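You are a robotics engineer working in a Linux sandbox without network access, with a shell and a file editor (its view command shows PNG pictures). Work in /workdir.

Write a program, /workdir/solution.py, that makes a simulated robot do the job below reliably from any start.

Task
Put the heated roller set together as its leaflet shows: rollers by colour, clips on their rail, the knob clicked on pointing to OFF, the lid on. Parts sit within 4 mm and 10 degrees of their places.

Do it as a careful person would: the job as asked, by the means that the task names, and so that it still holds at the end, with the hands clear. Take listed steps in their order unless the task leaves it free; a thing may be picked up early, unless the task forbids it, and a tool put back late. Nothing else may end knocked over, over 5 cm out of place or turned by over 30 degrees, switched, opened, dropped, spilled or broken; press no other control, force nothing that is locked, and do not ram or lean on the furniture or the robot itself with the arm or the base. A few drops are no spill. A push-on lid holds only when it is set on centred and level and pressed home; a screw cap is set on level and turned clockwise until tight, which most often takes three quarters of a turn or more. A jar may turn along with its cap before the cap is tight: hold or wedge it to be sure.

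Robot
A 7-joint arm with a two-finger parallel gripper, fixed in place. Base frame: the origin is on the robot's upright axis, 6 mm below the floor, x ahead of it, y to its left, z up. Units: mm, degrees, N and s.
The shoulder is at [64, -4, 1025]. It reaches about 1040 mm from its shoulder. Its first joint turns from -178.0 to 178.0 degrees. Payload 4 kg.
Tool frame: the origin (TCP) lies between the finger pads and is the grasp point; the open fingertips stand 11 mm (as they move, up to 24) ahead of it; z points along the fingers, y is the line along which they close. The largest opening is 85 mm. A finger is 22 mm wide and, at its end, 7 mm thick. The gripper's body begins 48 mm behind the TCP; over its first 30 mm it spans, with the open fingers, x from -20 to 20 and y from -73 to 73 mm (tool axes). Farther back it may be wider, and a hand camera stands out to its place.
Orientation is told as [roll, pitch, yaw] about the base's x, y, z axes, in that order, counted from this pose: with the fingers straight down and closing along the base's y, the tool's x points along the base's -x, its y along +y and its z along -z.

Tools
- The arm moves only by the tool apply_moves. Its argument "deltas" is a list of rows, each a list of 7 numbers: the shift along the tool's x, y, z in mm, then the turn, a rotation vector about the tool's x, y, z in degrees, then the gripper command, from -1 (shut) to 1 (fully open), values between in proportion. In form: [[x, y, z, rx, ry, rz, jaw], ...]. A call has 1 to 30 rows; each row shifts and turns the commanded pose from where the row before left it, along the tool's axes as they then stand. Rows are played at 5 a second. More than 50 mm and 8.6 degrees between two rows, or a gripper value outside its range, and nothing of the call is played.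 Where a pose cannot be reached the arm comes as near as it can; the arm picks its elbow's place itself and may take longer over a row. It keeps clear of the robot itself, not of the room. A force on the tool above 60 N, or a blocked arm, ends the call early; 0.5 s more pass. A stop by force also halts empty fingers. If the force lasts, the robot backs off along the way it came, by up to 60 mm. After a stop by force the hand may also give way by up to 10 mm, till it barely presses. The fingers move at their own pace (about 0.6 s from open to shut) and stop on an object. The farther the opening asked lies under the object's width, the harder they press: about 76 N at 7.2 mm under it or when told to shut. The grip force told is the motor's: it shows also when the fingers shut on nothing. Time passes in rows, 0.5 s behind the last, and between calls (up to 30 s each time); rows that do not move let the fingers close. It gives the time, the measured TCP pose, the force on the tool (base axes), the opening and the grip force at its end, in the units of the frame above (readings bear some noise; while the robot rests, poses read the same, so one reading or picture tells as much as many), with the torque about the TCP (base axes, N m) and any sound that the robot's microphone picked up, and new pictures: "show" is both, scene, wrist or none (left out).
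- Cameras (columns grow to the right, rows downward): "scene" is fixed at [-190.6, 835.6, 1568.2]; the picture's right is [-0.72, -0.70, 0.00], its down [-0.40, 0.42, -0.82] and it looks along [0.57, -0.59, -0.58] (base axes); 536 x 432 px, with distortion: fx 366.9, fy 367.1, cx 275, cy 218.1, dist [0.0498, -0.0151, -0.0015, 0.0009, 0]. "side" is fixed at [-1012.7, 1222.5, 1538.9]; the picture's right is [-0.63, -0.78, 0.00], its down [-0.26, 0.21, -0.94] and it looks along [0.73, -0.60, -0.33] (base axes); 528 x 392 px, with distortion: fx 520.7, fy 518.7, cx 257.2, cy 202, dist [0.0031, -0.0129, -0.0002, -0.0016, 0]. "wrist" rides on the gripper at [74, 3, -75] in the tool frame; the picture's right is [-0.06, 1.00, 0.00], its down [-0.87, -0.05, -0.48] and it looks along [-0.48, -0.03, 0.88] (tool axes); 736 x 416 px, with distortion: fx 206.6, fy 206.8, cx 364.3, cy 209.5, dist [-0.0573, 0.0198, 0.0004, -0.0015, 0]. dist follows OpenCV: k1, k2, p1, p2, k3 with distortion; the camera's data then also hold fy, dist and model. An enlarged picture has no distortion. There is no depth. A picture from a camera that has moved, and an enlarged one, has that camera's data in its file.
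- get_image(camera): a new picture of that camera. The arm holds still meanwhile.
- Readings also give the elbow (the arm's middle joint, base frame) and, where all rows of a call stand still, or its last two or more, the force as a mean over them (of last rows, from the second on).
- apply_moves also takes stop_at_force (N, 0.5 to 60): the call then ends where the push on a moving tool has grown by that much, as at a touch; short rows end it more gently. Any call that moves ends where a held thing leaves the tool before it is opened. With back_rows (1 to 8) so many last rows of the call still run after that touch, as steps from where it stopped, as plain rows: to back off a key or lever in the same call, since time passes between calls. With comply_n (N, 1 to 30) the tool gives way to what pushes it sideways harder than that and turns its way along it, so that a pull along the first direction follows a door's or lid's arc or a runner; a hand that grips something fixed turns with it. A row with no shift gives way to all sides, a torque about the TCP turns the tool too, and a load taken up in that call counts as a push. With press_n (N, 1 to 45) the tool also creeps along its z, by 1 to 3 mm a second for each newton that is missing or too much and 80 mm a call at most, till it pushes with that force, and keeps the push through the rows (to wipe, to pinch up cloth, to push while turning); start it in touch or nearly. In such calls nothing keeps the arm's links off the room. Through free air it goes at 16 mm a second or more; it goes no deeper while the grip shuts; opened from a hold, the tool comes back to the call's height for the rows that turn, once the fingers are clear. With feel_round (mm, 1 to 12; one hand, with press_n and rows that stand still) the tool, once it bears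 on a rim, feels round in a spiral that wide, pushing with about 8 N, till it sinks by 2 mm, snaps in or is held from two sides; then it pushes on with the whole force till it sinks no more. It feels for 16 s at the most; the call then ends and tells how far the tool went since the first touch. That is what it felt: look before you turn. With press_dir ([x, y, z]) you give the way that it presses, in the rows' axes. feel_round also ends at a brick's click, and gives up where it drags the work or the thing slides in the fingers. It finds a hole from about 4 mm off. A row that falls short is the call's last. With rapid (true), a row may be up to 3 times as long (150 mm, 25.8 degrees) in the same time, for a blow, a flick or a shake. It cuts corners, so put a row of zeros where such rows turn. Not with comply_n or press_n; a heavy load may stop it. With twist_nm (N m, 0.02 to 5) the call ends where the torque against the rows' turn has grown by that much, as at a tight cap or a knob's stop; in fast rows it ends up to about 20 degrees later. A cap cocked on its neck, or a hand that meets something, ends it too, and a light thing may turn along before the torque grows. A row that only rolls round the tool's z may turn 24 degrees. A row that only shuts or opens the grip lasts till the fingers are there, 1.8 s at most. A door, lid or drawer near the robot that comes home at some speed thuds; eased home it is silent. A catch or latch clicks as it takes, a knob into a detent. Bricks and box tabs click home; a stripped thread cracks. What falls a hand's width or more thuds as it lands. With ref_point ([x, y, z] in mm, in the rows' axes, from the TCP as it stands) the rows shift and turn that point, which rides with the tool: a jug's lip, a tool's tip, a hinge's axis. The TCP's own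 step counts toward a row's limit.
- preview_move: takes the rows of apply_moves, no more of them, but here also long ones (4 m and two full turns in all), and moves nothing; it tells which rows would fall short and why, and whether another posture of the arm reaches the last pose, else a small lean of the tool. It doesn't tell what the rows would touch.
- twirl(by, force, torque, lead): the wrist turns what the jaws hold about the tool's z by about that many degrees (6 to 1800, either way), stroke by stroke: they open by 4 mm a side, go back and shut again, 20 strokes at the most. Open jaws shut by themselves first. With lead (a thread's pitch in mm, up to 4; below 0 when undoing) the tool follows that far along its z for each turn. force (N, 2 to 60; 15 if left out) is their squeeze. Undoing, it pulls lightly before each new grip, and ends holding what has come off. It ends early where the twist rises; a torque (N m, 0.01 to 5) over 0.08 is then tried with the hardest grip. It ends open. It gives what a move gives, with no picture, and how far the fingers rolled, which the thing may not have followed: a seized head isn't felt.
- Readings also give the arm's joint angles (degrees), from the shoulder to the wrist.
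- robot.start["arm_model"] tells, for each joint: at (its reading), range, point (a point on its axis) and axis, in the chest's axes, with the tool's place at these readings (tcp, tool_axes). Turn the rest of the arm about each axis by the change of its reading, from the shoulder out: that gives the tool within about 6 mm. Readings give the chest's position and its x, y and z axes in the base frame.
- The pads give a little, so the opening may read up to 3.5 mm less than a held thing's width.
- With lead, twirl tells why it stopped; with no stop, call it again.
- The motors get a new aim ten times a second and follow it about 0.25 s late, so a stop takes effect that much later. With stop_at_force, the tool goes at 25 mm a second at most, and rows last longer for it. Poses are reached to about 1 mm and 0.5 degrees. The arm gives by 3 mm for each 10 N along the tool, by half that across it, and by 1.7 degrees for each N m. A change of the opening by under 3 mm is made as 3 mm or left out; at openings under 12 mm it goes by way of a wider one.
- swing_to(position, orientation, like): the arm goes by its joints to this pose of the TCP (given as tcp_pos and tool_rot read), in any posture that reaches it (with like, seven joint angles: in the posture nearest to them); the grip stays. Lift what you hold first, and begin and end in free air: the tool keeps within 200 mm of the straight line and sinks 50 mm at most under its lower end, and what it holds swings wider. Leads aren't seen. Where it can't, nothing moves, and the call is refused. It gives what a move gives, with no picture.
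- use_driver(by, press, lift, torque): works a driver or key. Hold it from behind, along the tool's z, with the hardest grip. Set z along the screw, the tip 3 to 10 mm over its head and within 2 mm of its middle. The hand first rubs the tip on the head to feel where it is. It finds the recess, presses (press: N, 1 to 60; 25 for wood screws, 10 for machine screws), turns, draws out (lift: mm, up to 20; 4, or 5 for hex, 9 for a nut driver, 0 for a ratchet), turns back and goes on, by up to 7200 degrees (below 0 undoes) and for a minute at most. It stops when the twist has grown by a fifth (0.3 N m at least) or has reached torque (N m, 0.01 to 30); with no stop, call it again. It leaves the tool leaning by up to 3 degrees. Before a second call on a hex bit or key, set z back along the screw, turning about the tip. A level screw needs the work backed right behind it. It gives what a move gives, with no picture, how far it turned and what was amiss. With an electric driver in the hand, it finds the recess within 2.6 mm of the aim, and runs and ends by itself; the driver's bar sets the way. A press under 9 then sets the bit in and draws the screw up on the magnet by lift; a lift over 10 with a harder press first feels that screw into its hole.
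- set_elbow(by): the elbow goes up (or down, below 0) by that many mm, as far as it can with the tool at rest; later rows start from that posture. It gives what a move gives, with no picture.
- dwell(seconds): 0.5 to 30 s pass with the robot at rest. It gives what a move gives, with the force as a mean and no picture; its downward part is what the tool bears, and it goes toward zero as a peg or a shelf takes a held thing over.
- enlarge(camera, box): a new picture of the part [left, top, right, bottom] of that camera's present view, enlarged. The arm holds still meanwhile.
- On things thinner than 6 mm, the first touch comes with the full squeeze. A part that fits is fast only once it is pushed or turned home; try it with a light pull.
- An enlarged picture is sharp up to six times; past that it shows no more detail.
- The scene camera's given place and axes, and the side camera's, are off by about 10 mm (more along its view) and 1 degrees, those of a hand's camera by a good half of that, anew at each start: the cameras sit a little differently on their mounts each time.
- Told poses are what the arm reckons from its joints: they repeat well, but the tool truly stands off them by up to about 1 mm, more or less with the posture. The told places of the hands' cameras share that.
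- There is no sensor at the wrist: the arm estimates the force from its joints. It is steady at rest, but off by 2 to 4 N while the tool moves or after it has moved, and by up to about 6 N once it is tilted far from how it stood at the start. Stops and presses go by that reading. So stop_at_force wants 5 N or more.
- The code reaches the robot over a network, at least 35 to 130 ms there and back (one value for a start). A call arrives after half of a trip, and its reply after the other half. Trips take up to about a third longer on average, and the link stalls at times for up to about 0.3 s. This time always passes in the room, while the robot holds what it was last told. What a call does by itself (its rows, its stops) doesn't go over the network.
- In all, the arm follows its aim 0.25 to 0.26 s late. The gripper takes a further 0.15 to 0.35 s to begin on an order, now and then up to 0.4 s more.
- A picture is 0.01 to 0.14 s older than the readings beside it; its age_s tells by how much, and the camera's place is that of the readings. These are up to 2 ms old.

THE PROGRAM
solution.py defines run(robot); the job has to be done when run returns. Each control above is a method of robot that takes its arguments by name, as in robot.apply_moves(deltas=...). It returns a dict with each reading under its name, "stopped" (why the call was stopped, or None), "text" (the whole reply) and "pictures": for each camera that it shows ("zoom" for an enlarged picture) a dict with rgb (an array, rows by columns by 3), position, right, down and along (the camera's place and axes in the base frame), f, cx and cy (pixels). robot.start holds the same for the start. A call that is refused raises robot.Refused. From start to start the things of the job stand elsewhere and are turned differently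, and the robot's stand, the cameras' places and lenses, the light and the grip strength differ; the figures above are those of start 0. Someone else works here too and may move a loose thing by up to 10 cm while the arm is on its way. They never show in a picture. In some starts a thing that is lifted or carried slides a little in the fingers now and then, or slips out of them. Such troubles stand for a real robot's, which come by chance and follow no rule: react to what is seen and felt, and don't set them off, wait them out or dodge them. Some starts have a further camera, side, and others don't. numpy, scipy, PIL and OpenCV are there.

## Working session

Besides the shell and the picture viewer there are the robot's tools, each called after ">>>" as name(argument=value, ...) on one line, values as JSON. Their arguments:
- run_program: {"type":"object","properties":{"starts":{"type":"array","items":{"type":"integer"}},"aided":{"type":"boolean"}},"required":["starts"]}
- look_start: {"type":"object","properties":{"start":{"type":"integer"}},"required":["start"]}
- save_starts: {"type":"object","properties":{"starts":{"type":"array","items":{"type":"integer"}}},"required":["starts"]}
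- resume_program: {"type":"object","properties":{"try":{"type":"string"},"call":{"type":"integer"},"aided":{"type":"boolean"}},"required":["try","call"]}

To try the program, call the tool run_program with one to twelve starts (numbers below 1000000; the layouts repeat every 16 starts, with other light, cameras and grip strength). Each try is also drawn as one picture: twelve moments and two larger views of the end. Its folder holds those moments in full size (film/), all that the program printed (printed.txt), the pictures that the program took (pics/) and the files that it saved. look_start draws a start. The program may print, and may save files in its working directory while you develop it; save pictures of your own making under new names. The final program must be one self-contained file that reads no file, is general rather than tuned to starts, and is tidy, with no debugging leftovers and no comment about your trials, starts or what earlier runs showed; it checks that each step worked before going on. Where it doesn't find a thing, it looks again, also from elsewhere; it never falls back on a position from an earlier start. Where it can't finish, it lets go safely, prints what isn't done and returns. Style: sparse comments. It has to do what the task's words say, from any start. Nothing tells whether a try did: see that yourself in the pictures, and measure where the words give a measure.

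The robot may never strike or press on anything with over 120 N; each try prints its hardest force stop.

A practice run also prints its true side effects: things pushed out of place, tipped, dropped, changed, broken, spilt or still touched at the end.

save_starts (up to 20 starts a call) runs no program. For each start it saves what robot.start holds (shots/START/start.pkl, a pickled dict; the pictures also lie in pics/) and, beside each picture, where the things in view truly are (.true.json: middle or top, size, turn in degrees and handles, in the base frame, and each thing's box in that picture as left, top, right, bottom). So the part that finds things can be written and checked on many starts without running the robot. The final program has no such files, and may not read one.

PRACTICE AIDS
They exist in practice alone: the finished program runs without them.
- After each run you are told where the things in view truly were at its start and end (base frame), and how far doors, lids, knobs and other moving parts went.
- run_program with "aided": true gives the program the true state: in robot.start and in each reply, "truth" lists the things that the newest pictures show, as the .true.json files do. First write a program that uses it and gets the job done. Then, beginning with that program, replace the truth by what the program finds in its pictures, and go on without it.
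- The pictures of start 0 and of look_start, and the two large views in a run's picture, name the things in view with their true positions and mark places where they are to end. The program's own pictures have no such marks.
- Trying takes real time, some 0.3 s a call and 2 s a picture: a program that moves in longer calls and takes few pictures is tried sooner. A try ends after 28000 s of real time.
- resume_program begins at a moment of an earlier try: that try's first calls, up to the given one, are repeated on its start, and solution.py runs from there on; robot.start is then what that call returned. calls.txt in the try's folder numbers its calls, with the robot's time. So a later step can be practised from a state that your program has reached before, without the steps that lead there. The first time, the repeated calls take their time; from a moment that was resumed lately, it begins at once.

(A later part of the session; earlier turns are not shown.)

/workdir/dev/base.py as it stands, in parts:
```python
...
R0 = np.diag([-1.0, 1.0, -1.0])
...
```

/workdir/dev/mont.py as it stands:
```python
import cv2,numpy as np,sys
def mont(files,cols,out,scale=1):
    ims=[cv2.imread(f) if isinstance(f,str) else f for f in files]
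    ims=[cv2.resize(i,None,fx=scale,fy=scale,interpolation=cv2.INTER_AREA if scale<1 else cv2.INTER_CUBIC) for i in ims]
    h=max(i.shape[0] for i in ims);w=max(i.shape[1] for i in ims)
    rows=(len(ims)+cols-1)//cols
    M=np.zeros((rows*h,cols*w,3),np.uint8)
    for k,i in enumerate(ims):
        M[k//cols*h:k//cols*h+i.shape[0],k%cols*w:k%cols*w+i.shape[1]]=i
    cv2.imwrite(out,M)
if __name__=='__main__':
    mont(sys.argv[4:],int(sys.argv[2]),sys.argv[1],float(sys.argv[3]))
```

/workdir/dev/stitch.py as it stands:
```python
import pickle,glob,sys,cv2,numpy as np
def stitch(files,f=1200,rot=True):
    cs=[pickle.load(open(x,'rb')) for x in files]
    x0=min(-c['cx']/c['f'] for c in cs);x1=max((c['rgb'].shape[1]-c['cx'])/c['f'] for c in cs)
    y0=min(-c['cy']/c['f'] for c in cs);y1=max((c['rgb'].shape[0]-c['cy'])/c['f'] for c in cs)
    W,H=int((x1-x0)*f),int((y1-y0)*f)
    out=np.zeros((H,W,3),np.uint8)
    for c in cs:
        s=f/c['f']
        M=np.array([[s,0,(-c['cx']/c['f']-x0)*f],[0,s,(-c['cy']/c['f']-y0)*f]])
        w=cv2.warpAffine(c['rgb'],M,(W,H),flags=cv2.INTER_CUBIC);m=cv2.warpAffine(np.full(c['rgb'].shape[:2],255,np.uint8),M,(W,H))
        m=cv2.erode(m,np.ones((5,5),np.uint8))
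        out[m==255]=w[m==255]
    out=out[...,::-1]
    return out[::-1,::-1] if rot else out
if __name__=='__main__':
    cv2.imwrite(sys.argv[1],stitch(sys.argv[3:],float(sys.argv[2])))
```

View /workdir/pics/a.png

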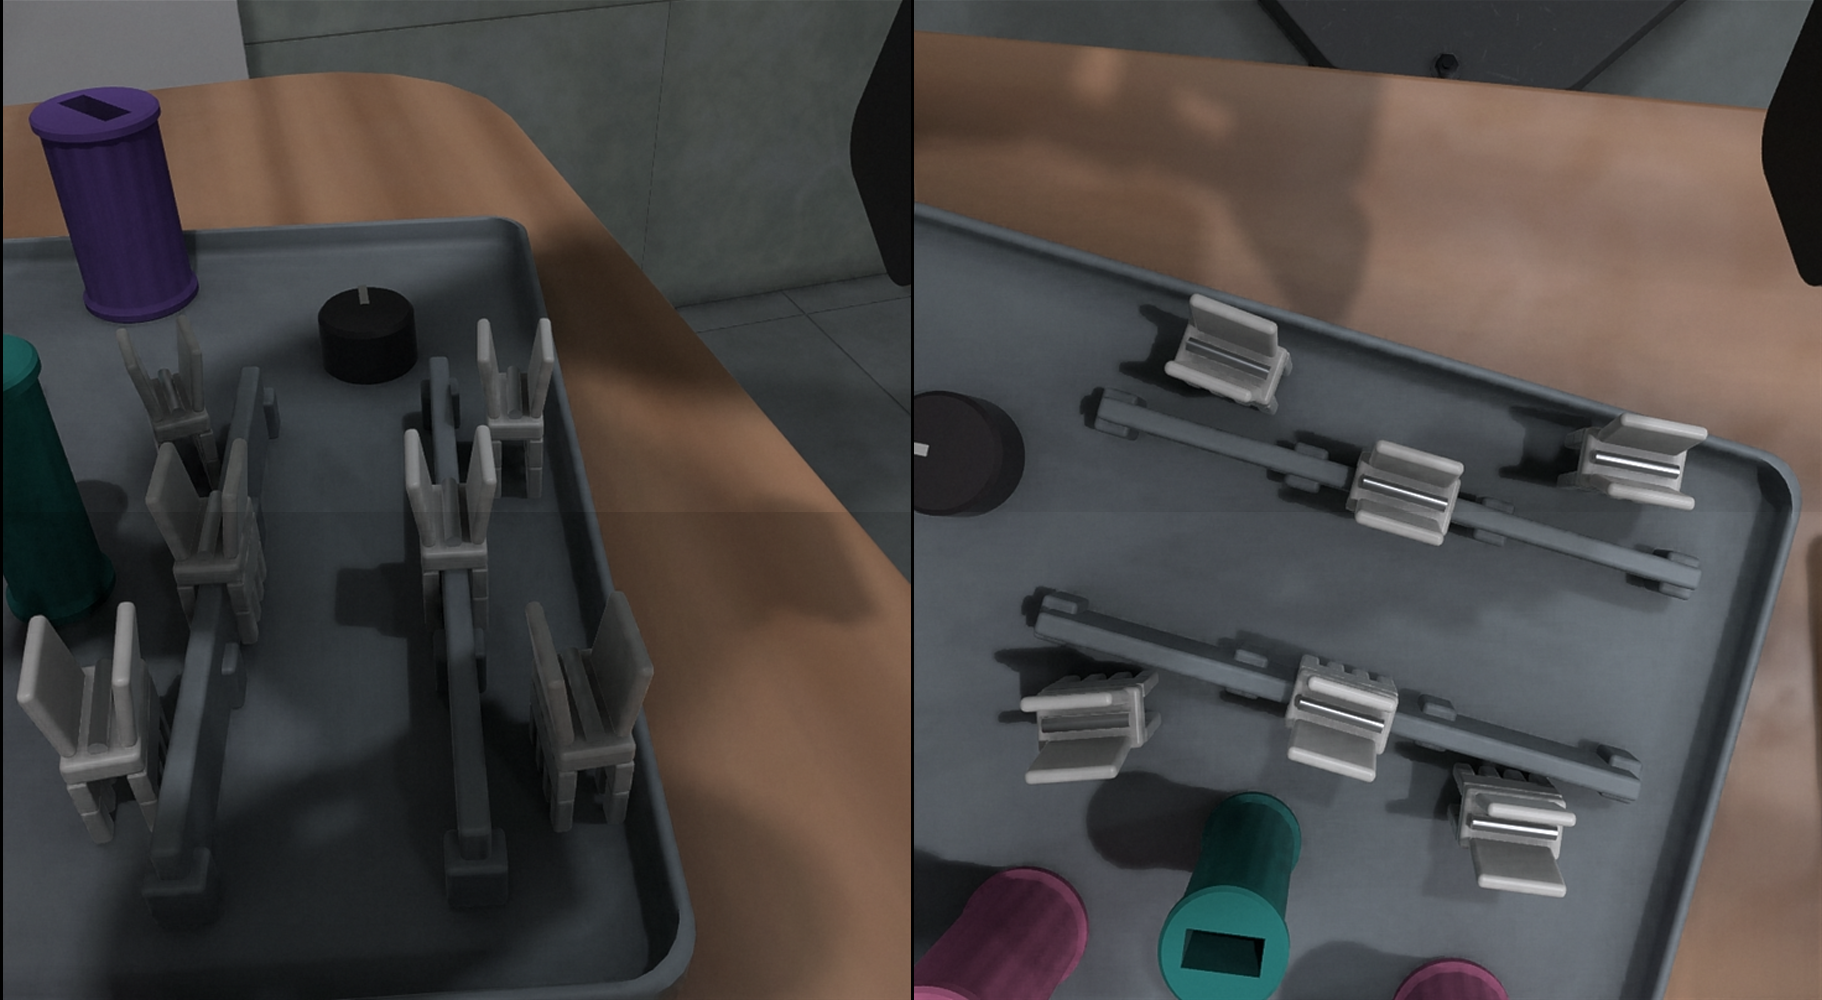

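View /workdir/pics/b.png

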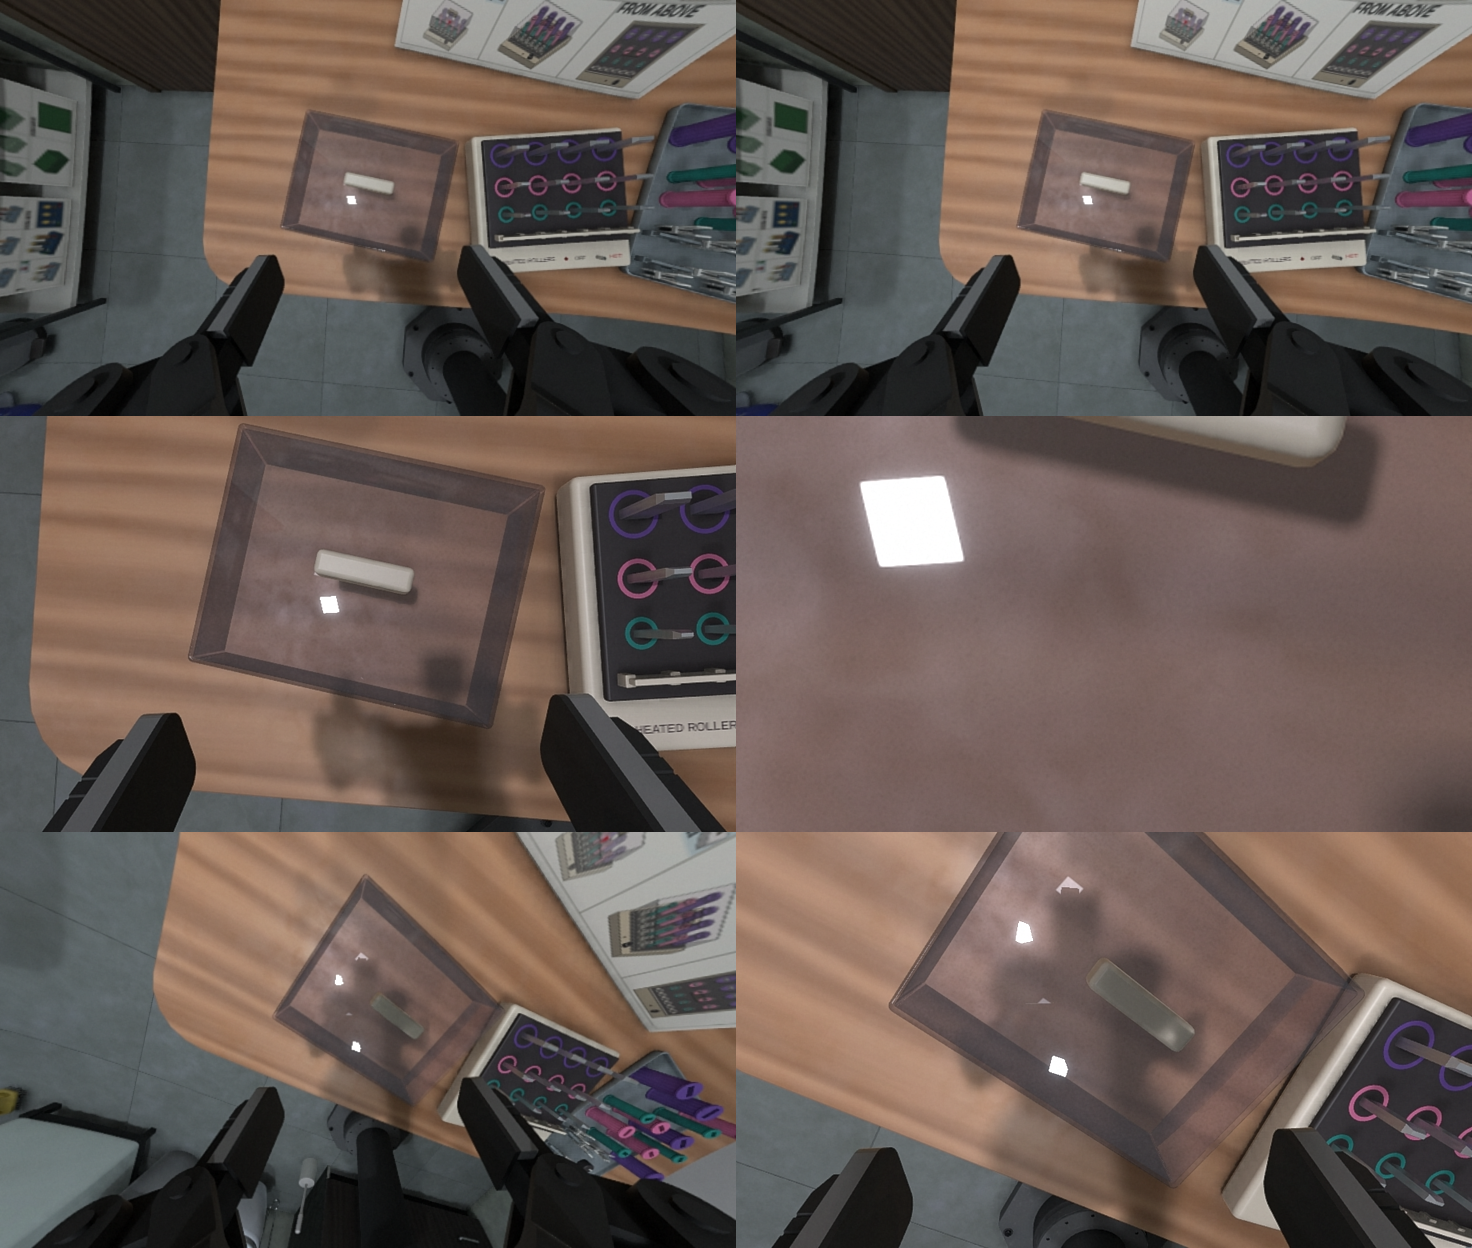

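```bash
cd /workdir
cat > dev/geo.py <<'E'
import pickle,glob,cv2,numpy as np
from scipy.spatial.transform import Rotation as Rot
from scipy.optimize import least_squares
from scipy import ndimage as ndi
class View:
    def __init__(s,c,name=''):
        s.name=name; s.rgb=c['rgb']; s.f=c['f']; s.c=np.array([c['cx'],c['cy']]); s.fy=c.get('fy',c['f']); s.dist=c.get('dist')
        s.p0=np.array(c['position']); M=np.array([c['right'],c['down'],c['along']]).T
        s.R0=Rot.from_matrix(M).as_matrix(); s.fix(np.zeros(6))
    def fix(s,k):
        s.p=s.p0+s.R0@k[:3]; s.R=s.R0@Rot.from_rotvec(k[3:],degrees=True).as_matrix(); return s
    def project(s,P):
        d=(np.asarray(P,float)-s.p)@s.R; x=d[...,0]/d[...,2]; y=d[...,1]/d[...,2]
        if s.dist is not None:
            k1,k2,p1,p2,k3=s.dist; r2=x*x+y*y; g=1+r2*(k1+r2*(k2+r2*k3))
            x,y=x*g+2*p1*x*y+p2*(r2+2*x*x),y*g+p1*(r2+2*y*y)+2*p2*x*y
        return np.stack([s.f*x+s.c[0],s.fy*y+s.c[1]],-1)
    def ray(s,u):
        u=np.asarray(u,float); d=np.append((u-s.c)/s.f,1); return s.R@d/np.linalg.norm(d)
    def plane(s,o,ex,ey,xr,yr,res):
        X,Y=np.meshgrid(np.arange(xr[0],xr[1],res),np.arange(yr[1],yr[0],-res))
        u=s.project(o+X[...,None]*ex+Y[...,None]*ey).astype(np.float32)
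        return cv2.remap(s.rgb,u[...,0],u[...,1],cv2.INTER_LINEAR)
def load(pat):
    return [View(pickle.load(open(f,'rb')),f.split('/')[-1][:-4]) for f in sorted(glob.glob(pat))]
def rz(a): return Rot.from_euler('z',a,degrees=True).as_matrix()
def ortho(views,o,ex,ey,xr,yr,res,grid=10,gain=1.0):
    out=None
    for v in views:
        im=v.plane(o,ex,ey,xr,yr,res)
        out=im if out is None else np.maximum(out,im)
    out=np.clip(out[...,::-1]*gain,0,255).astype(np.uint8).copy()
    if grid:
        for x in np.arange(np.ceil(xr[0]/grid)*grid,xr[1],grid):
            cv2.putText(out,f'{x:g}',(int((x-xr[0])/res)-8,10),0,0.35,(0,255,255),1)
            for y in np.arange(np.ceil(yr[0]/grid)*grid,yr[1],grid):
                cv2.circle(out,(int(round((x-xr[0])/res)),int(round((yr[1]-y)/res))),1,(0,255,255),-1)
        for y in np.arange(np.ceil(yr[0]/grid)*grid,yr[1],grid):
            cv2.putText(out,f'{y:g}',(0,int((yr[1]-y)/res)+4),0,0.35,(0,255,255),1)
    return out
E
cat > dev/t1.py <<'E'
from geo import *
V=load('/workdir/runs/003_start0/heaterT_*.pkl')
R=rz(-52)
cv2.imwrite('/workdir/pics/a.png',ortho(V,np.array([483,476,672.]),R[:,0],R[:,1],(-125,125),(-115,115),0.25,gain=1.3))
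E
cd dev; python3 t1.py
```

```text
(no output)
```

View /workdir/pics/a.png

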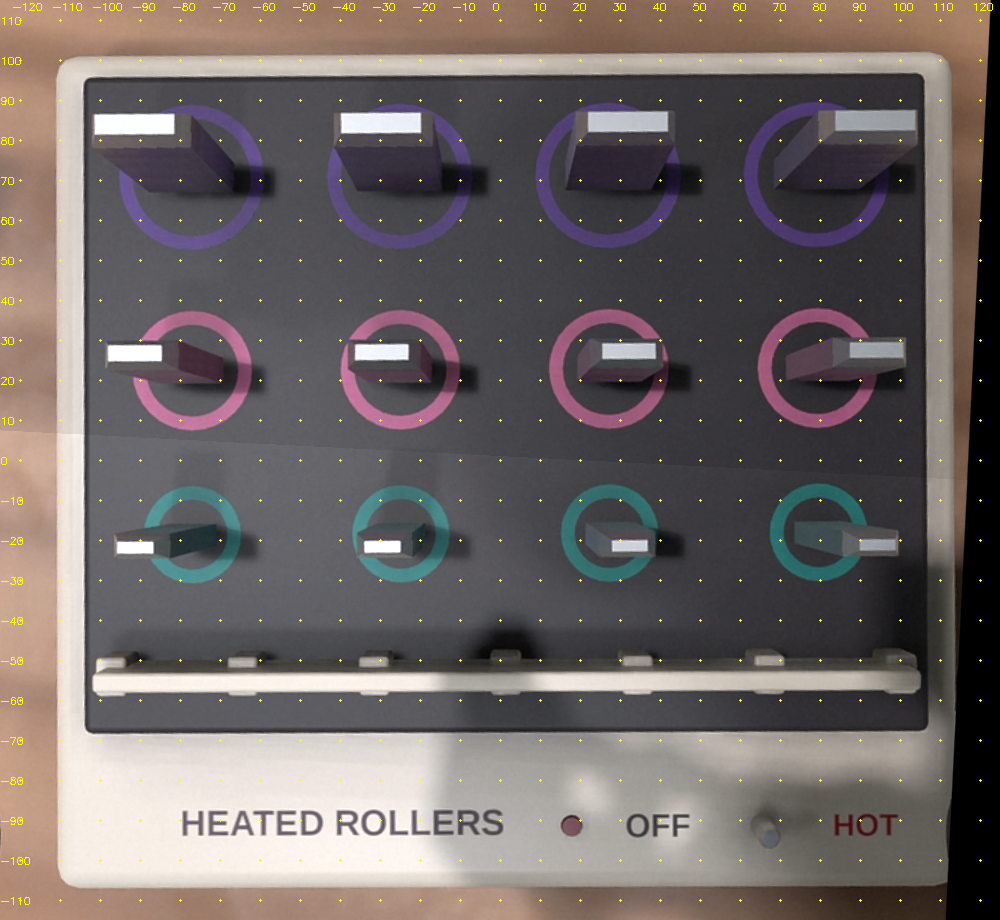

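>>> save_starts(starts=[16,17,22,32,38,1000,5003])

```text
shots/16: start.pkl, pics/000_scene.true.json, pics/000_wrist.true.json, pics/000_side.true.json
shots/17: start.pkl, pics/000_scene.true.json, pics/000_wrist.true.json, pics/000_side.true.json
shots/22: start.pkl, pics/000_scene.true.json, pics/000_wrist.true.json, pics/000_side.true.json
shots/32: start.pkl, pics/000_scene.true.json, pics/000_wrist.true.json, pics/000_side.true.json
shots/38: start.pkl, pics/000_scene.true.json, pics/000_wrist.true.json, pics/000_side.true.json
shots/1000: start.pkl, pics/000_scene.true.json, pics/000_wrist.true.json, pics/000_side.true.json
shots/5003: start.pkl, pics/000_scene.true.json, pics/000_wrist.true.json, pics/000_side.true.json
```

```bash
cd /workdir; python3 - <<'E'
import json,pickle
for i in [0,16,32,1,17,6,22,38,8,1000,11,5003]:
    d=pickle.load(open(f'shots/{i}/start.pkl','rb'))
    T=json.load(open(f'shots/{i}/pics/000_scene.true.json'))['things']
    w=d['pictures']['wrist']
    import numpy as np
    print(i,d['tcp_pos'],T[0]['centre'],T[0]['size'],T[0]['yaw'],T[1]['centre'],T[1]['yaw'],T[-1]['centre'],w['f'],(w['position']-d['tcp_pos']).round(0),w['along'],list(d['pictures']))
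E
cat >> dev/geo.py <<'E'

from scipy.spatial import ConvexHull
CUE={'light':np.ones(3)/3,'dark':-np.ones(3)/3,'purple':np.array([.2,-1,.8]),'pink':np.array([.5,-1,.5]),'teal':np.array([-1,.5,.5])}
class Sh:
    def __init__(s,pts,cue=None,r=0,solid=True,sign=1):
        s.pts=np.array(pts,float); s.r=r; s.solid=solid
        s.cue=None if cue is None else (np.zeros(3) if cue=='any' else CUE[cue]*sign)
def circ(x,y,z,r,n=72):
    a=np.arange(n)*2*np.pi/n; return np.stack([x+r*np.cos(a),y+r*np.sin(a),np.full(n,z)],1)
def rect(x,y,z,a,b): return np.array([[x-a,y-b,z],[x+a,y-b,z],[x+a,y+b,z],[x-a,y+b,z]])
def box(x,y,a,b,z0,z1,r=0): return np.vstack([rect(x,y,z0,a-r,b-r),rect(x,y,z1-r,a-r,b-r)])
def hidden(cam,P,eq,r):
    d=P-cam; L=np.linalg.norm(d,axis=1)
    a=eq[:,:3]@cam+eq[:,3]-r; b=d@eq[:,:3].T
    t=-a/np.where(abs(b)<1e-9,1e-9,b)
    t0=np.where(b<0,t,0).max(1); t1=np.where(b>=0,t,9).min(1)
    return (t0<t1)&(t0<1-0.6/L)
def samples(v,shapes,sp=5):
    out=[];off=0
    eqs=[np.unique(ConvexHull(s.pts).equations.round(6),axis=0) if s.solid else None for s in shapes]
    H,W=v.rgb.shape[:2]
    for k,s in enumerate(shapes):
        if s.cue is not None and ((s.pts-v.p)@v.R[:,2]).min()>20:
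            u=v.project(s.pts); i=cv2.convexHull(u.astype(np.float32),returnPoints=False)[:,0]; j=np.roll(i,-1)
            l=np.linalg.norm(u[j]-u[i],axis=1); c=np.r_[0,np.cumsum(l)]
            a=np.arange(sp/2,min(c[-1],2e4),sp); e=np.searchsorted(c,a)-1; t=(a-c[e])/l[e]
            ia,ib=i[e],j[e]
            N=np.cross(s.pts[ia]-v.p,s.pts[ib]-v.p); N/=np.linalg.norm(N,axis=1)[:,None]
            N*=np.sign(((s.pts[ia]-s.pts.mean(0))*N).sum(1))[:,None]
            P=s.pts[ia]*(1-t[:,None])+s.pts[ib]*t[:,None]+s.r*N
            uu=v.project(P); ok=(uu>6).all(1)&(uu<[W-7,H-7]).all(1)
            if ok.any():
              for m,eq in enumerate(eqs):
                if eq is not None and m!=k:
                    for dd in(-.6,.6): ok&=~hidden(v.p,P+dd*N+[0,0,.6],eq,shapes[m].r)
            out.append(np.c_[ia+off,ib+off,t,N,np.tile(s.cue,(len(t),1)),np.full(len(t),k)][ok])
        off+=len(s.pts)
    return np.vstack(out)
def points(S,shapes):
    X=np.vstack([s.pts for s in shapes]); r=np.array([s.r for s in shapes])
    return X[S[:,0].astype(int)]*(1-S[:,2:3])+X[S[:,1].astype(int)]*S[:,2:3]+r[S[:,9].astype(int),None]*S[:,3:6]
def find(v,S,shapes,rng):
    P=points(S,shapes); u=v.project(P); n=v.project(P+0.1*S[:,3:6])-u
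    X=np.vstack([s.pts for s in shapes]); T=v.project(X[S[:,1].astype(int)])-v.project(X[S[:,0].astype(int)]); T/=np.linalg.norm(T,axis=1)[:,None]
    n-=T*(n*T).sum(1)[:,None]; n/=np.linalg.norm(n,axis=1)[:,None]
    k=np.arange(-rng-2,rng+2.1,0.5); im=v.rgb.astype(np.float32)
    pr=0
    for d in(-1.5,0,1.5):
        g=(u[:,None]+k[None,:,None]*n[:,None]+d*T[:,None]).astype(np.float32)
        pr=pr+cv2.remap(im,g[...,0],g[...,1],cv2.INTER_LINEAR,borderMode=cv2.BORDER_REPLICATE)/3
    g=ndi.gaussian_filter1d(pr,1.6,axis=1,order=1)*2; m=ndi.gaussian_filter1d(pr,3,axis=1)+12
    cue=S[:,6:9]; rel=g/m
    sc=np.where((cue==0).all(1)[:,None],np.linalg.norm(rel,axis=2)/1.7,(rel*cue[:,None]).sum(2))
    mag=np.linalg.norm(g,axis=2)
    pk=(mag>=np.roll(mag,1,1))&(mag>np.roll(mag,-1,1))&(abs(k)<=rng)
    w=np.where(pk,sc,0)*np.exp(-0.7*(k/rng)**2); b=w.argmax(1).clip(1,len(k)-2); r=np.arange(len(b))
    a0,a1,a2=mag[r,b-1],mag[r,b],mag[r,b+1]
    off=k[b]+0.25*(a0-a2)/np.minimum(a0-2*a1+a2,-1e-6)
    ok=w[r,b]>0.012
    return S[ok],(u+off[:,None]*n)[ok],n[ok]
def fit(views,model,par,free,rngs,cam,camfree=True,perview=True,verbose=True):
    groups=sorted(set(v.name.split('_')[0] for v in views)); G={g:np.zeros(6) for g in groups}
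    for rng in rngs:
        sh=model(par); M=[]
        for v in views:
            v.fix(cam+G[v.name.split('_')[0]]); S=samples(v,sh)
            if len(S): M.append((v,*find(v,S,sh,rng)))
        def res(x):
            p=dict(par); p.update(zip(free,x)); sh=model(p); n=len(free); c=x[n:n+6] if camfree else cam
            g=x[n+6:].reshape(-1,6); out=[]
            for v,S,u,nn in M:
                v.fix(c+(g[groups.index(v.name.split('_')[0])] if perview else 0)); out.append(((v.project(points(S,sh))-u)*nn).sum(1))
            e=np.concatenate(out); sc=max(0.7,rng/4)
            e=np.sign(e)*sc*np.sqrt(np.log1p((e/sc)**2))
            return np.r_[e,(g*[8,8,8,30,30,30]).ravel(),(x[:n]-x0[:n])*0.3,(x[n:n+6]-cam)*.01]
        x0=np.r_[[par[k] for k in free],cam,np.ravel([G[g] for g in groups])]
        r=least_squares(res,x0,method='lm',max_nfev=5*len(x0)); x=r.x; e=res(x)
        par.update(zip(free,x)); n=len(free)
        if camfree: cam=x[n:n+6]
        G=dict(zip(groups,x[n+6:].reshape(-1,6)))
        if verbose: print(rng,len(e),np.median(abs(e)).round(3),cam.round(2),flush=True)
    print({k:round(float(v),2) for k,v in par.items()}); print({k:v.round(2).tolist() for k,v in G.items()})
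    return par,cam
def draw(v,shapes,gain=1.3):
    im=np.clip(v.rgb[...,::-1]*gain,0,255).astype(np.uint8).copy()
    S=samples(v,shapes,3)
    for u in v.project(points(S,shapes)): im[int(round(u[1])),int(round(u[0]))]=(0,255,255)
    return im
def place(shapes,x,y,z,yaw,s=1):
    R=rz(yaw)
    for h in shapes: h.pts=s*h.pts@R.T+[x,y,z]; h.r*=s
    return shapes
E
cat > dev/t1.py <<'E'
from geo import *
from mont import mont
V=load('/workdir/runs/003_start0/heater?_*.pkl')+load('/workdir/runs/003_start0/trayT_0[01].pkl')
par=dict(x=483,y=476,z=680,yaw=-51.8,pitch=50.5,y0=69,y1=22,y2=-17.7,r0=17.5,r1=14.5,r2=11.8,w=3.1)
def model(p):
    sh=[]
    for j,c in enumerate(['purple','pink','teal']):
        for i in range(4):
            x=(i-1.5)*p['pitch'];y=p[f'y{j}']
            sh+=[Sh(circ(x,y,0,p[f'r{j}']),c,solid=False),Sh(circ(x,y,0,p[f'r{j}']-p['w']),c,solid=False,sign=-1)]
            sh+=[Sh(box(x,y,[10,7,5.3][j],3,0,43))]
    return place(sh,p['x'],p['y'],p['z'],p['yaw'])
cam=np.zeros(6)
par,cam=fit([v for v in V if 'heaterT' in v.name],model,par,['x','y','z','yaw'],[12,6],cam,camfree=False,perview=False)
par,cam=fit(V,model,par,['x','y','z','yaw'],[40,30,20,12],cam,perview=False)
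par,cam=fit(V,model,par,[k for k in par if k!='y1'],[8,5,3,3],cam)
pickle.dump((par,cam),open('h1.pkl','wb'))
mont([draw(v,model(par)) for v in V[4:12]],2,'/workdir/pics/a.png')
E
cd dev; time python3 t1.py
```

```text
0 [543.6, 10.5, 1002.5] [483.0, 476.0, 680.0] [216.0, 201.0, 80.0] -52.0 [709.0, 293.0, 669.0] 31.0 [515.0, 205.0, 661.0] 206.6 [-75.   2.  74.] [ 0.4833 -0.0246 -0.8751] ['scene', 'wrist', 'side']
16 [543.4, -0.6, 935.8] [483.0, 476.0, 680.0] [216.0, 201.0, 80.0] -52.0 [709.0, 293.0, 669.0] 31.0 [515.0, 205.0, 661.0] 245.7 [-83.  -4.  77.] [ 0.3488 -0.0542 -0.9357] ['scene', 'wrist', 'side']
32 [243.8, 382.9, 934.4] [483.0, 476.0, 680.0] [216.0, 201.0, 80.0] -52.0 [709.0, 293.0, 669.0] 31.0 [515.0, 205.0, 661.0] 196.5 [-82.  -6.  78.] [ 3.590e-01 -3.000e-04 -9.334e-01] ['scene', 'wrist', 'side']
1 [563.2, -5.9, 946.4] [306.0, 455.0, 721.0] [230.0, 214.0, 85.0] -48.0 [575.0, 325.0, 709.0] -116.0 [412.0, 185.0, 700.0] 183.5 [-79.  -6.  78.] [ 0.394  -0.0121 -0.919 ] ['scene', 'wrist', 'side']
17 [147.6, 513.7, 937.2] [306.0, 455.0, 721.0] [230.0, 214.0, 85.0] -48.0 [574.0, 325.0, 709.0] -116.0 [412.0, 185.0, 700.0] 219.2 [-80.   6.  78.] [ 0.4097  0.0645 -0.9099] ['scene', 'wrist', 'side']
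6 [458.7, 29.8, 1023.9] [278.0, 555.0, 783.0] [252.0, 234.0, 93.0] -37.0 [590.0, 468.0, 771.0] 60.0 [436.0, 262.0, 760.0] 201.7 [-77.   3.  75.] [ 0.5028 -0.0534 -0.8627] ['scene', 'wrist', 'side']
22 [143.1, 417.4, 1078.6] [278.0, 556.0, 783.0] [252.0, 234.0, 93.0] -37.0 [590.0, 469.0, 771.0] 60.0 [436.0, 263.0, 760.0] 198.3 [-83.  -4.  73.] [ 0.4162 -0.0434 -0.9082] ['scene', 'wrist', 'side']
38 [284.1, 347.1, 1101.6] [278.0, 556.0, 783.0] [252.0, 234.0, 93.0] -37.0 [590.0, 469.0, 771.0] 60.0 [436.0, 263.0, 760.0] 230.8 [-78.   2.  79.] [ 0.3493  0.0693 -0.9345] ['scene', 'wrist', 'side']
8 [386.3, 279.0, 986.6] [144.0, 606.0, 759.0] [245.0, 227.0, 90.0] -42.0 [383.0, 495.0, 747.0] 138.0 [248.0, 301.0, 737.0] 211.0 [-80.  -3.  78.] [ 0.4646  0.0421 -0.8845] ['scene', 'wrist', 'side']
1000 [-89.3, 461.7, 1032.5] [144.0, 606.0, 759.0] [245.0, 227.0, 90.0] -42.0 [383.0, 495.0, 747.0] 138.0 [248.0, 301.0, 737.0] 294.0 [-76.  -2.  75.] [ 0.4879 -0.062  -0.8707] ['scene', 'wrist', 'side']
11 [539.8, 62.4, 985.7] [169.0, 555.0, 729.0] [233.0, 216.0, 86.0] -50.0 [415.0, 425.0, 717.0] 134.0 [306.0, 249.0, 708.0] 233.0 [-77.  -6.  78.] [ 0.4388  0.047  -0.8973] ['scene', 'wrist', 'side']
5003 [-29.4, 493.3, 957.9] [169.0, 555.0, 729.0] [233.0, 216.0, 86.0] -50.0 [415.0, 425.0, 717.0] 134.0 [306.0, 249.0, 708.0] 212.5 [-83.   4.  75.] [ 0.4608  0.067  -0.885 ] ['scene', 'wrist', 'side']
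12 880 3.81 [0. 0. 0. 0. 0. 0.]
6 456 1.208 [0. 0. 0. 0. 0. 0.]
{'x': 480.43, 'y': 476.66, 'z': 680.26, 'yaw': -51.69, 'pitch': 50.5, 'y0': 69.0, 'y1': 22.0, 'y2': -17.7, 'r0': 17.5, 'r1': 14.5, 'r2': 11.8, 'w': 3.1}
{'heaterT': [0.0, 0.0, 0.0, 0.0, 0.0, 0.0]}
40 2894 8.037 [-5.77  1.16  1.81  0.87  1.27  0.48]
30 3228 7.292 [-12.94  -2.39   4.18   0.56   2.52   0.64]
20 2890 5.413 [-14.34  -4.73   6.42   0.29   2.77   0.58]
12 2118 3.211 [-14.53  -5.31   6.27   0.15   2.74   0.55]
{'x': 486.01, 'y': 482.32, 'z': 676.91, 'yaw': -51.45, 'pitch': 50.5, 'y0': 69.0, 'y1': 22.0, 'y2': -17.7, 'r0': 17.5, 'r1': 14.5, 'r2': 11.8, 'w': 3.1}
{'heaterC': [0.0, 0.0, 0.0, 0.0, 0.0, 0.0], 'heaterF': [0.0, 0.0, 0.0, 0.0, 0.0, 0.0], 'heaterS': [0.0, 0.0, 0.0, 0.0, 0.0, 0.0], 'heaterT': [0.0, 0.0, 0.0, 0.0, 0.0, 0.0], 'trayT': [0.0, 0.0, 0.0, 0.0, 0.0, 0.0]}
8 1587 0.561 [-1.350e+00 -2.300e+00  1.191e+01  8.000e-02 -1.000e-02  1.300e-01]
5 3008 0.083 [-0.04 -1.52 13.38  0.22 -0.28  0.  ]
3 3041 0.073 [-0.02 -1.5  13.45  0.23 -0.28 -0.  ]
3 3041 0.073 [-0.02 -1.5  13.45  0.23 -0.28 -0.  ]
{'x': 483.81, 'y': 477.31, 'z': 680.38, 'yaw': -51.81, 'pitch': 48.03, 'y0': 66.63, 'y1': 22.0, 'y2': -15.76, 'r0': 13.58, 'r1': 10.6, 'r2': 8.02, 'w': -3.15}
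{'heaterC': [0.04, -0.01, 0.07, 0.01, 0.03, 0.0], 'heaterF': [-0.01, -0.01, -0.03, 0.0, -0.04, -0.04], 'heaterS': [-0.04, 0.08, -0.13, -0.06, -0.01, 0.01], 'heaterT': [0.01, 0.05, 0.08, -0.01, 0.01, 0.02], 'trayT': [-0.0, -0.12, 0.0, 0.06, 0.01, 0.0]}
real	0m15.863s
user	0m15.227s
sys	0m0.273s
```

```bash
cd /workdir/dev; sed -i 's|,(rel\*cue\[:,None\]).sum(2))|,-(rel*cue[:,None]).sum(2))|' geo.py
cat > t2.py <<'E'
from geo import *
from mont import mont
V=load('/workdir/runs/003_start0/heater?_*.pkl')+load('/workdir/runs/003_start0/trayT_0[01].pkl')
par,cam=pickle.load(open('h1.pkl','rb'))
par.update(r0=16.73,r1=13.75,r2=11.17,w=3.15,a0=10,a1=7.1,a2=5.1,b0=3,b1=2.8,b2=2.5,hp=43,ch=1.4,hc=4,
 dx=97,dy=15,db=76,dz=-5,ry=-45,ra=90,rb=2,rh=15,bx=108,by=0,bb=100.5,bz=-38,sx=62,sy=-82,sr=2.5,sh=5,bay=29.5,ka=3,kb=3.8,kh=9,lx=16,ly=-82,lr=2.6,lh=-4)
def model(p):
    sh=[]
    for j,c in enumerate(['purple','pink','teal']):
        for i in range(4):
            x=(i-1.5)*p['pitch'];y=p[f'y{j}'];a=p[f'a{j}'];b=p[f'b{j}']
            sh+=[Sh(circ(x,y,0,p[f'r{j}']),c,solid=False),Sh(circ(x,y,0,p[f'r{j}']-p['w']),c,solid=False,sign=-1)]
            top=rect(x,y,p['hp'],a-p['ch'],b-p['ch'])
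            sh+=[Sh(np.vstack([box(x,y,a,b,0,p['hp']-p['hc']),top]),'any'),Sh(top,'light',solid=False)]
    sh+=[Sh(box(0,p['dy'],p['dx'],p['db'],p['dz']+.5,0,1),'dark',1,solid=False)]
    sh+=[Sh(box(0,p['ry'],p['ra'],p['rb'],0.3,p['rh'],.7),'light',.7)]
    for i in range(7): sh+=[Sh(box((i-3)*p['bay'],p['ry'],p['ka'],p['kb'],0.3,p['kh'],.7),'light',.7)]
    sh+=[Sh(np.vstack([circ(p['sx'],p['sy'],z,p['sr']) for z in (p['dz'],p['sh'])]),'any')]
    sh+=[Sh(np.vstack([circ(p['lx'],p['ly'],z,p['lr']) for z in (p['dz'],p['lh'])]),'dark')]
    return place(sh,p['x'],p['y'],p['z'],p['yaw'])
if __name__=='__main__':
  for v in V: v.fix(cam)
  free=[k for k in par if k not in 'x y z yaw pitch y0 y1 y2 r0 r1 r2 w'.split()]
  par,cam=fit(V,model,par,free,[12,8,5],cam,camfree=False,perview=False)
  par,cam=fit(V,model,par,[k for k in par if k!='y1'],[4,3],cam)
  pickle.dump((par,cam),open('h2.pkl','wb'))
  mont([draw(V[i],model(par)) for i in (1,3,4,6,8,9)],2,'/workdir/pics/a.png')
E
time python3 t2.py
```

```text
12 9234 0.529 [-0.02 -1.5  13.45  0.23 -0.28 -0.  ]
8 9213 0.472 [-0.02 -1.5  13.45  0.23 -0.28 -0.  ]
5 9175 0.443 [-0.02 -1.5  13.45  0.23 -0.28 -0.  ]
{'x': 483.81, 'y': 477.31, 'z': 680.38, 'yaw': -51.81, 'pitch': 48.03, 'y0': 66.63, 'y1': 22.0, 'y2': -15.76, 'r0': 16.73, 'r1': 13.75, 'r2': 11.17, 'w': 3.15, 'a0': 9.61, 'a1': 7.2, 'a2': 5.44, 'b0': 3.55, 'b1': 2.99, 'b2': 2.61, 'hp': 40.22, 'ch': 1.57, 'hc': 4.65, 'dx': 97.28, 'dy': 14.12, 'db': 76.1, 'dz': -7.37, 'ry': -46.63, 'ra': 89.03, 'rb': 2.08, 'rh': 16.92, 'bx': 108.0, 'by': 0.0, 'bb': 100.5, 'bz': -38.0, 'sx': 62.55, 'sy': -83.03, 'sr': 0.21, 'sh': 4.82, 'bay': 29.19, 'ka': 3.31, 'kb': 4.23, 'kh': 9.87, 'lx': 15.31, 'ly': -85.2, 'lr': 2.4, 'lh': -6.47}
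{'heaterC': [0.0, 0.0, 0.0, 0.0, 0.0, 0.0], 'heaterF': [0.0, 0.0, 0.0, 0.0, 0.0, 0.0], 'heaterS': [0.0, 0.0, 0.0, 0.0, 0.0, 0.0], 'heaterT': [0.0, 0.0, 0.0, 0.0, 0.0, 0.0], 'trayT': [0.0, 0.0, 0.0, 0.0, 0.0, 0.0]}
4 9142 0.147 [ 2.000e-02 -1.480e+00  1.389e+01  2.300e-01 -2.800e-01 -1.000e-02]
3 9144 0.124 [ 1.000e-02 -1.480e+00  1.377e+01  2.400e-01 -2.700e-01 -1.000e-02]
{'x': 483.89, 'y': 477.14, 'z': 680.3, 'yaw': -51.8, 'pitch': 47.99, 'y0': 66.58, 'y1': 22.0, 'y2': -15.73, 'r0': 16.72, 'r1': 13.73, 'r2': 11.16, 'w': 3.15, 'a0': 9.71, 'a1': 7.18, 'a2': 5.47, 'b0': 3.43, 'b1': 2.99, 'b2': 2.55, 'hp': 40.11, 'ch': 1.49, 'hc': 4.47, 'dx': 97.13, 'dy': 14.05, 'db': 75.98, 'dz': -7.39, 'ry': -46.62, 'ra': 88.99, 'rb': 2.08, 'rh': 16.9, 'bx': 108.0, 'by': 0.0, 'bb': 100.5, 'bz': -38.0, 'sx': 61.69, 'sy': -83.13, 'sr': -0.09, 'sh': 7.21, 'bay': 29.14, 'ka': 3.29, 'kb': 4.26, 'kh': 10.1, 'lx': 15.4, 'ly': -85.12, 'lr': 2.37, 'lh': -6.29}
{'heaterC': [0.12, 0.08, 0.04, 0.05, 0.05, 0.01], 'heaterF': [0.02, -0.03, 0.11, -0.02, -0.08, -0.05], 'heaterS': [-0.14, 0.11, -0.27, -0.07, -0.01, 0.03], 'heaterT': [0.02, 0.01, 0.13, -0.03, 0.04, 0.02], 'trayT': [-0.02, -0.16, -0.01, 0.07, 0.0, -0.01]}
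real	0m45.320s
user	0m45.012s
sys	0m0.516s
```

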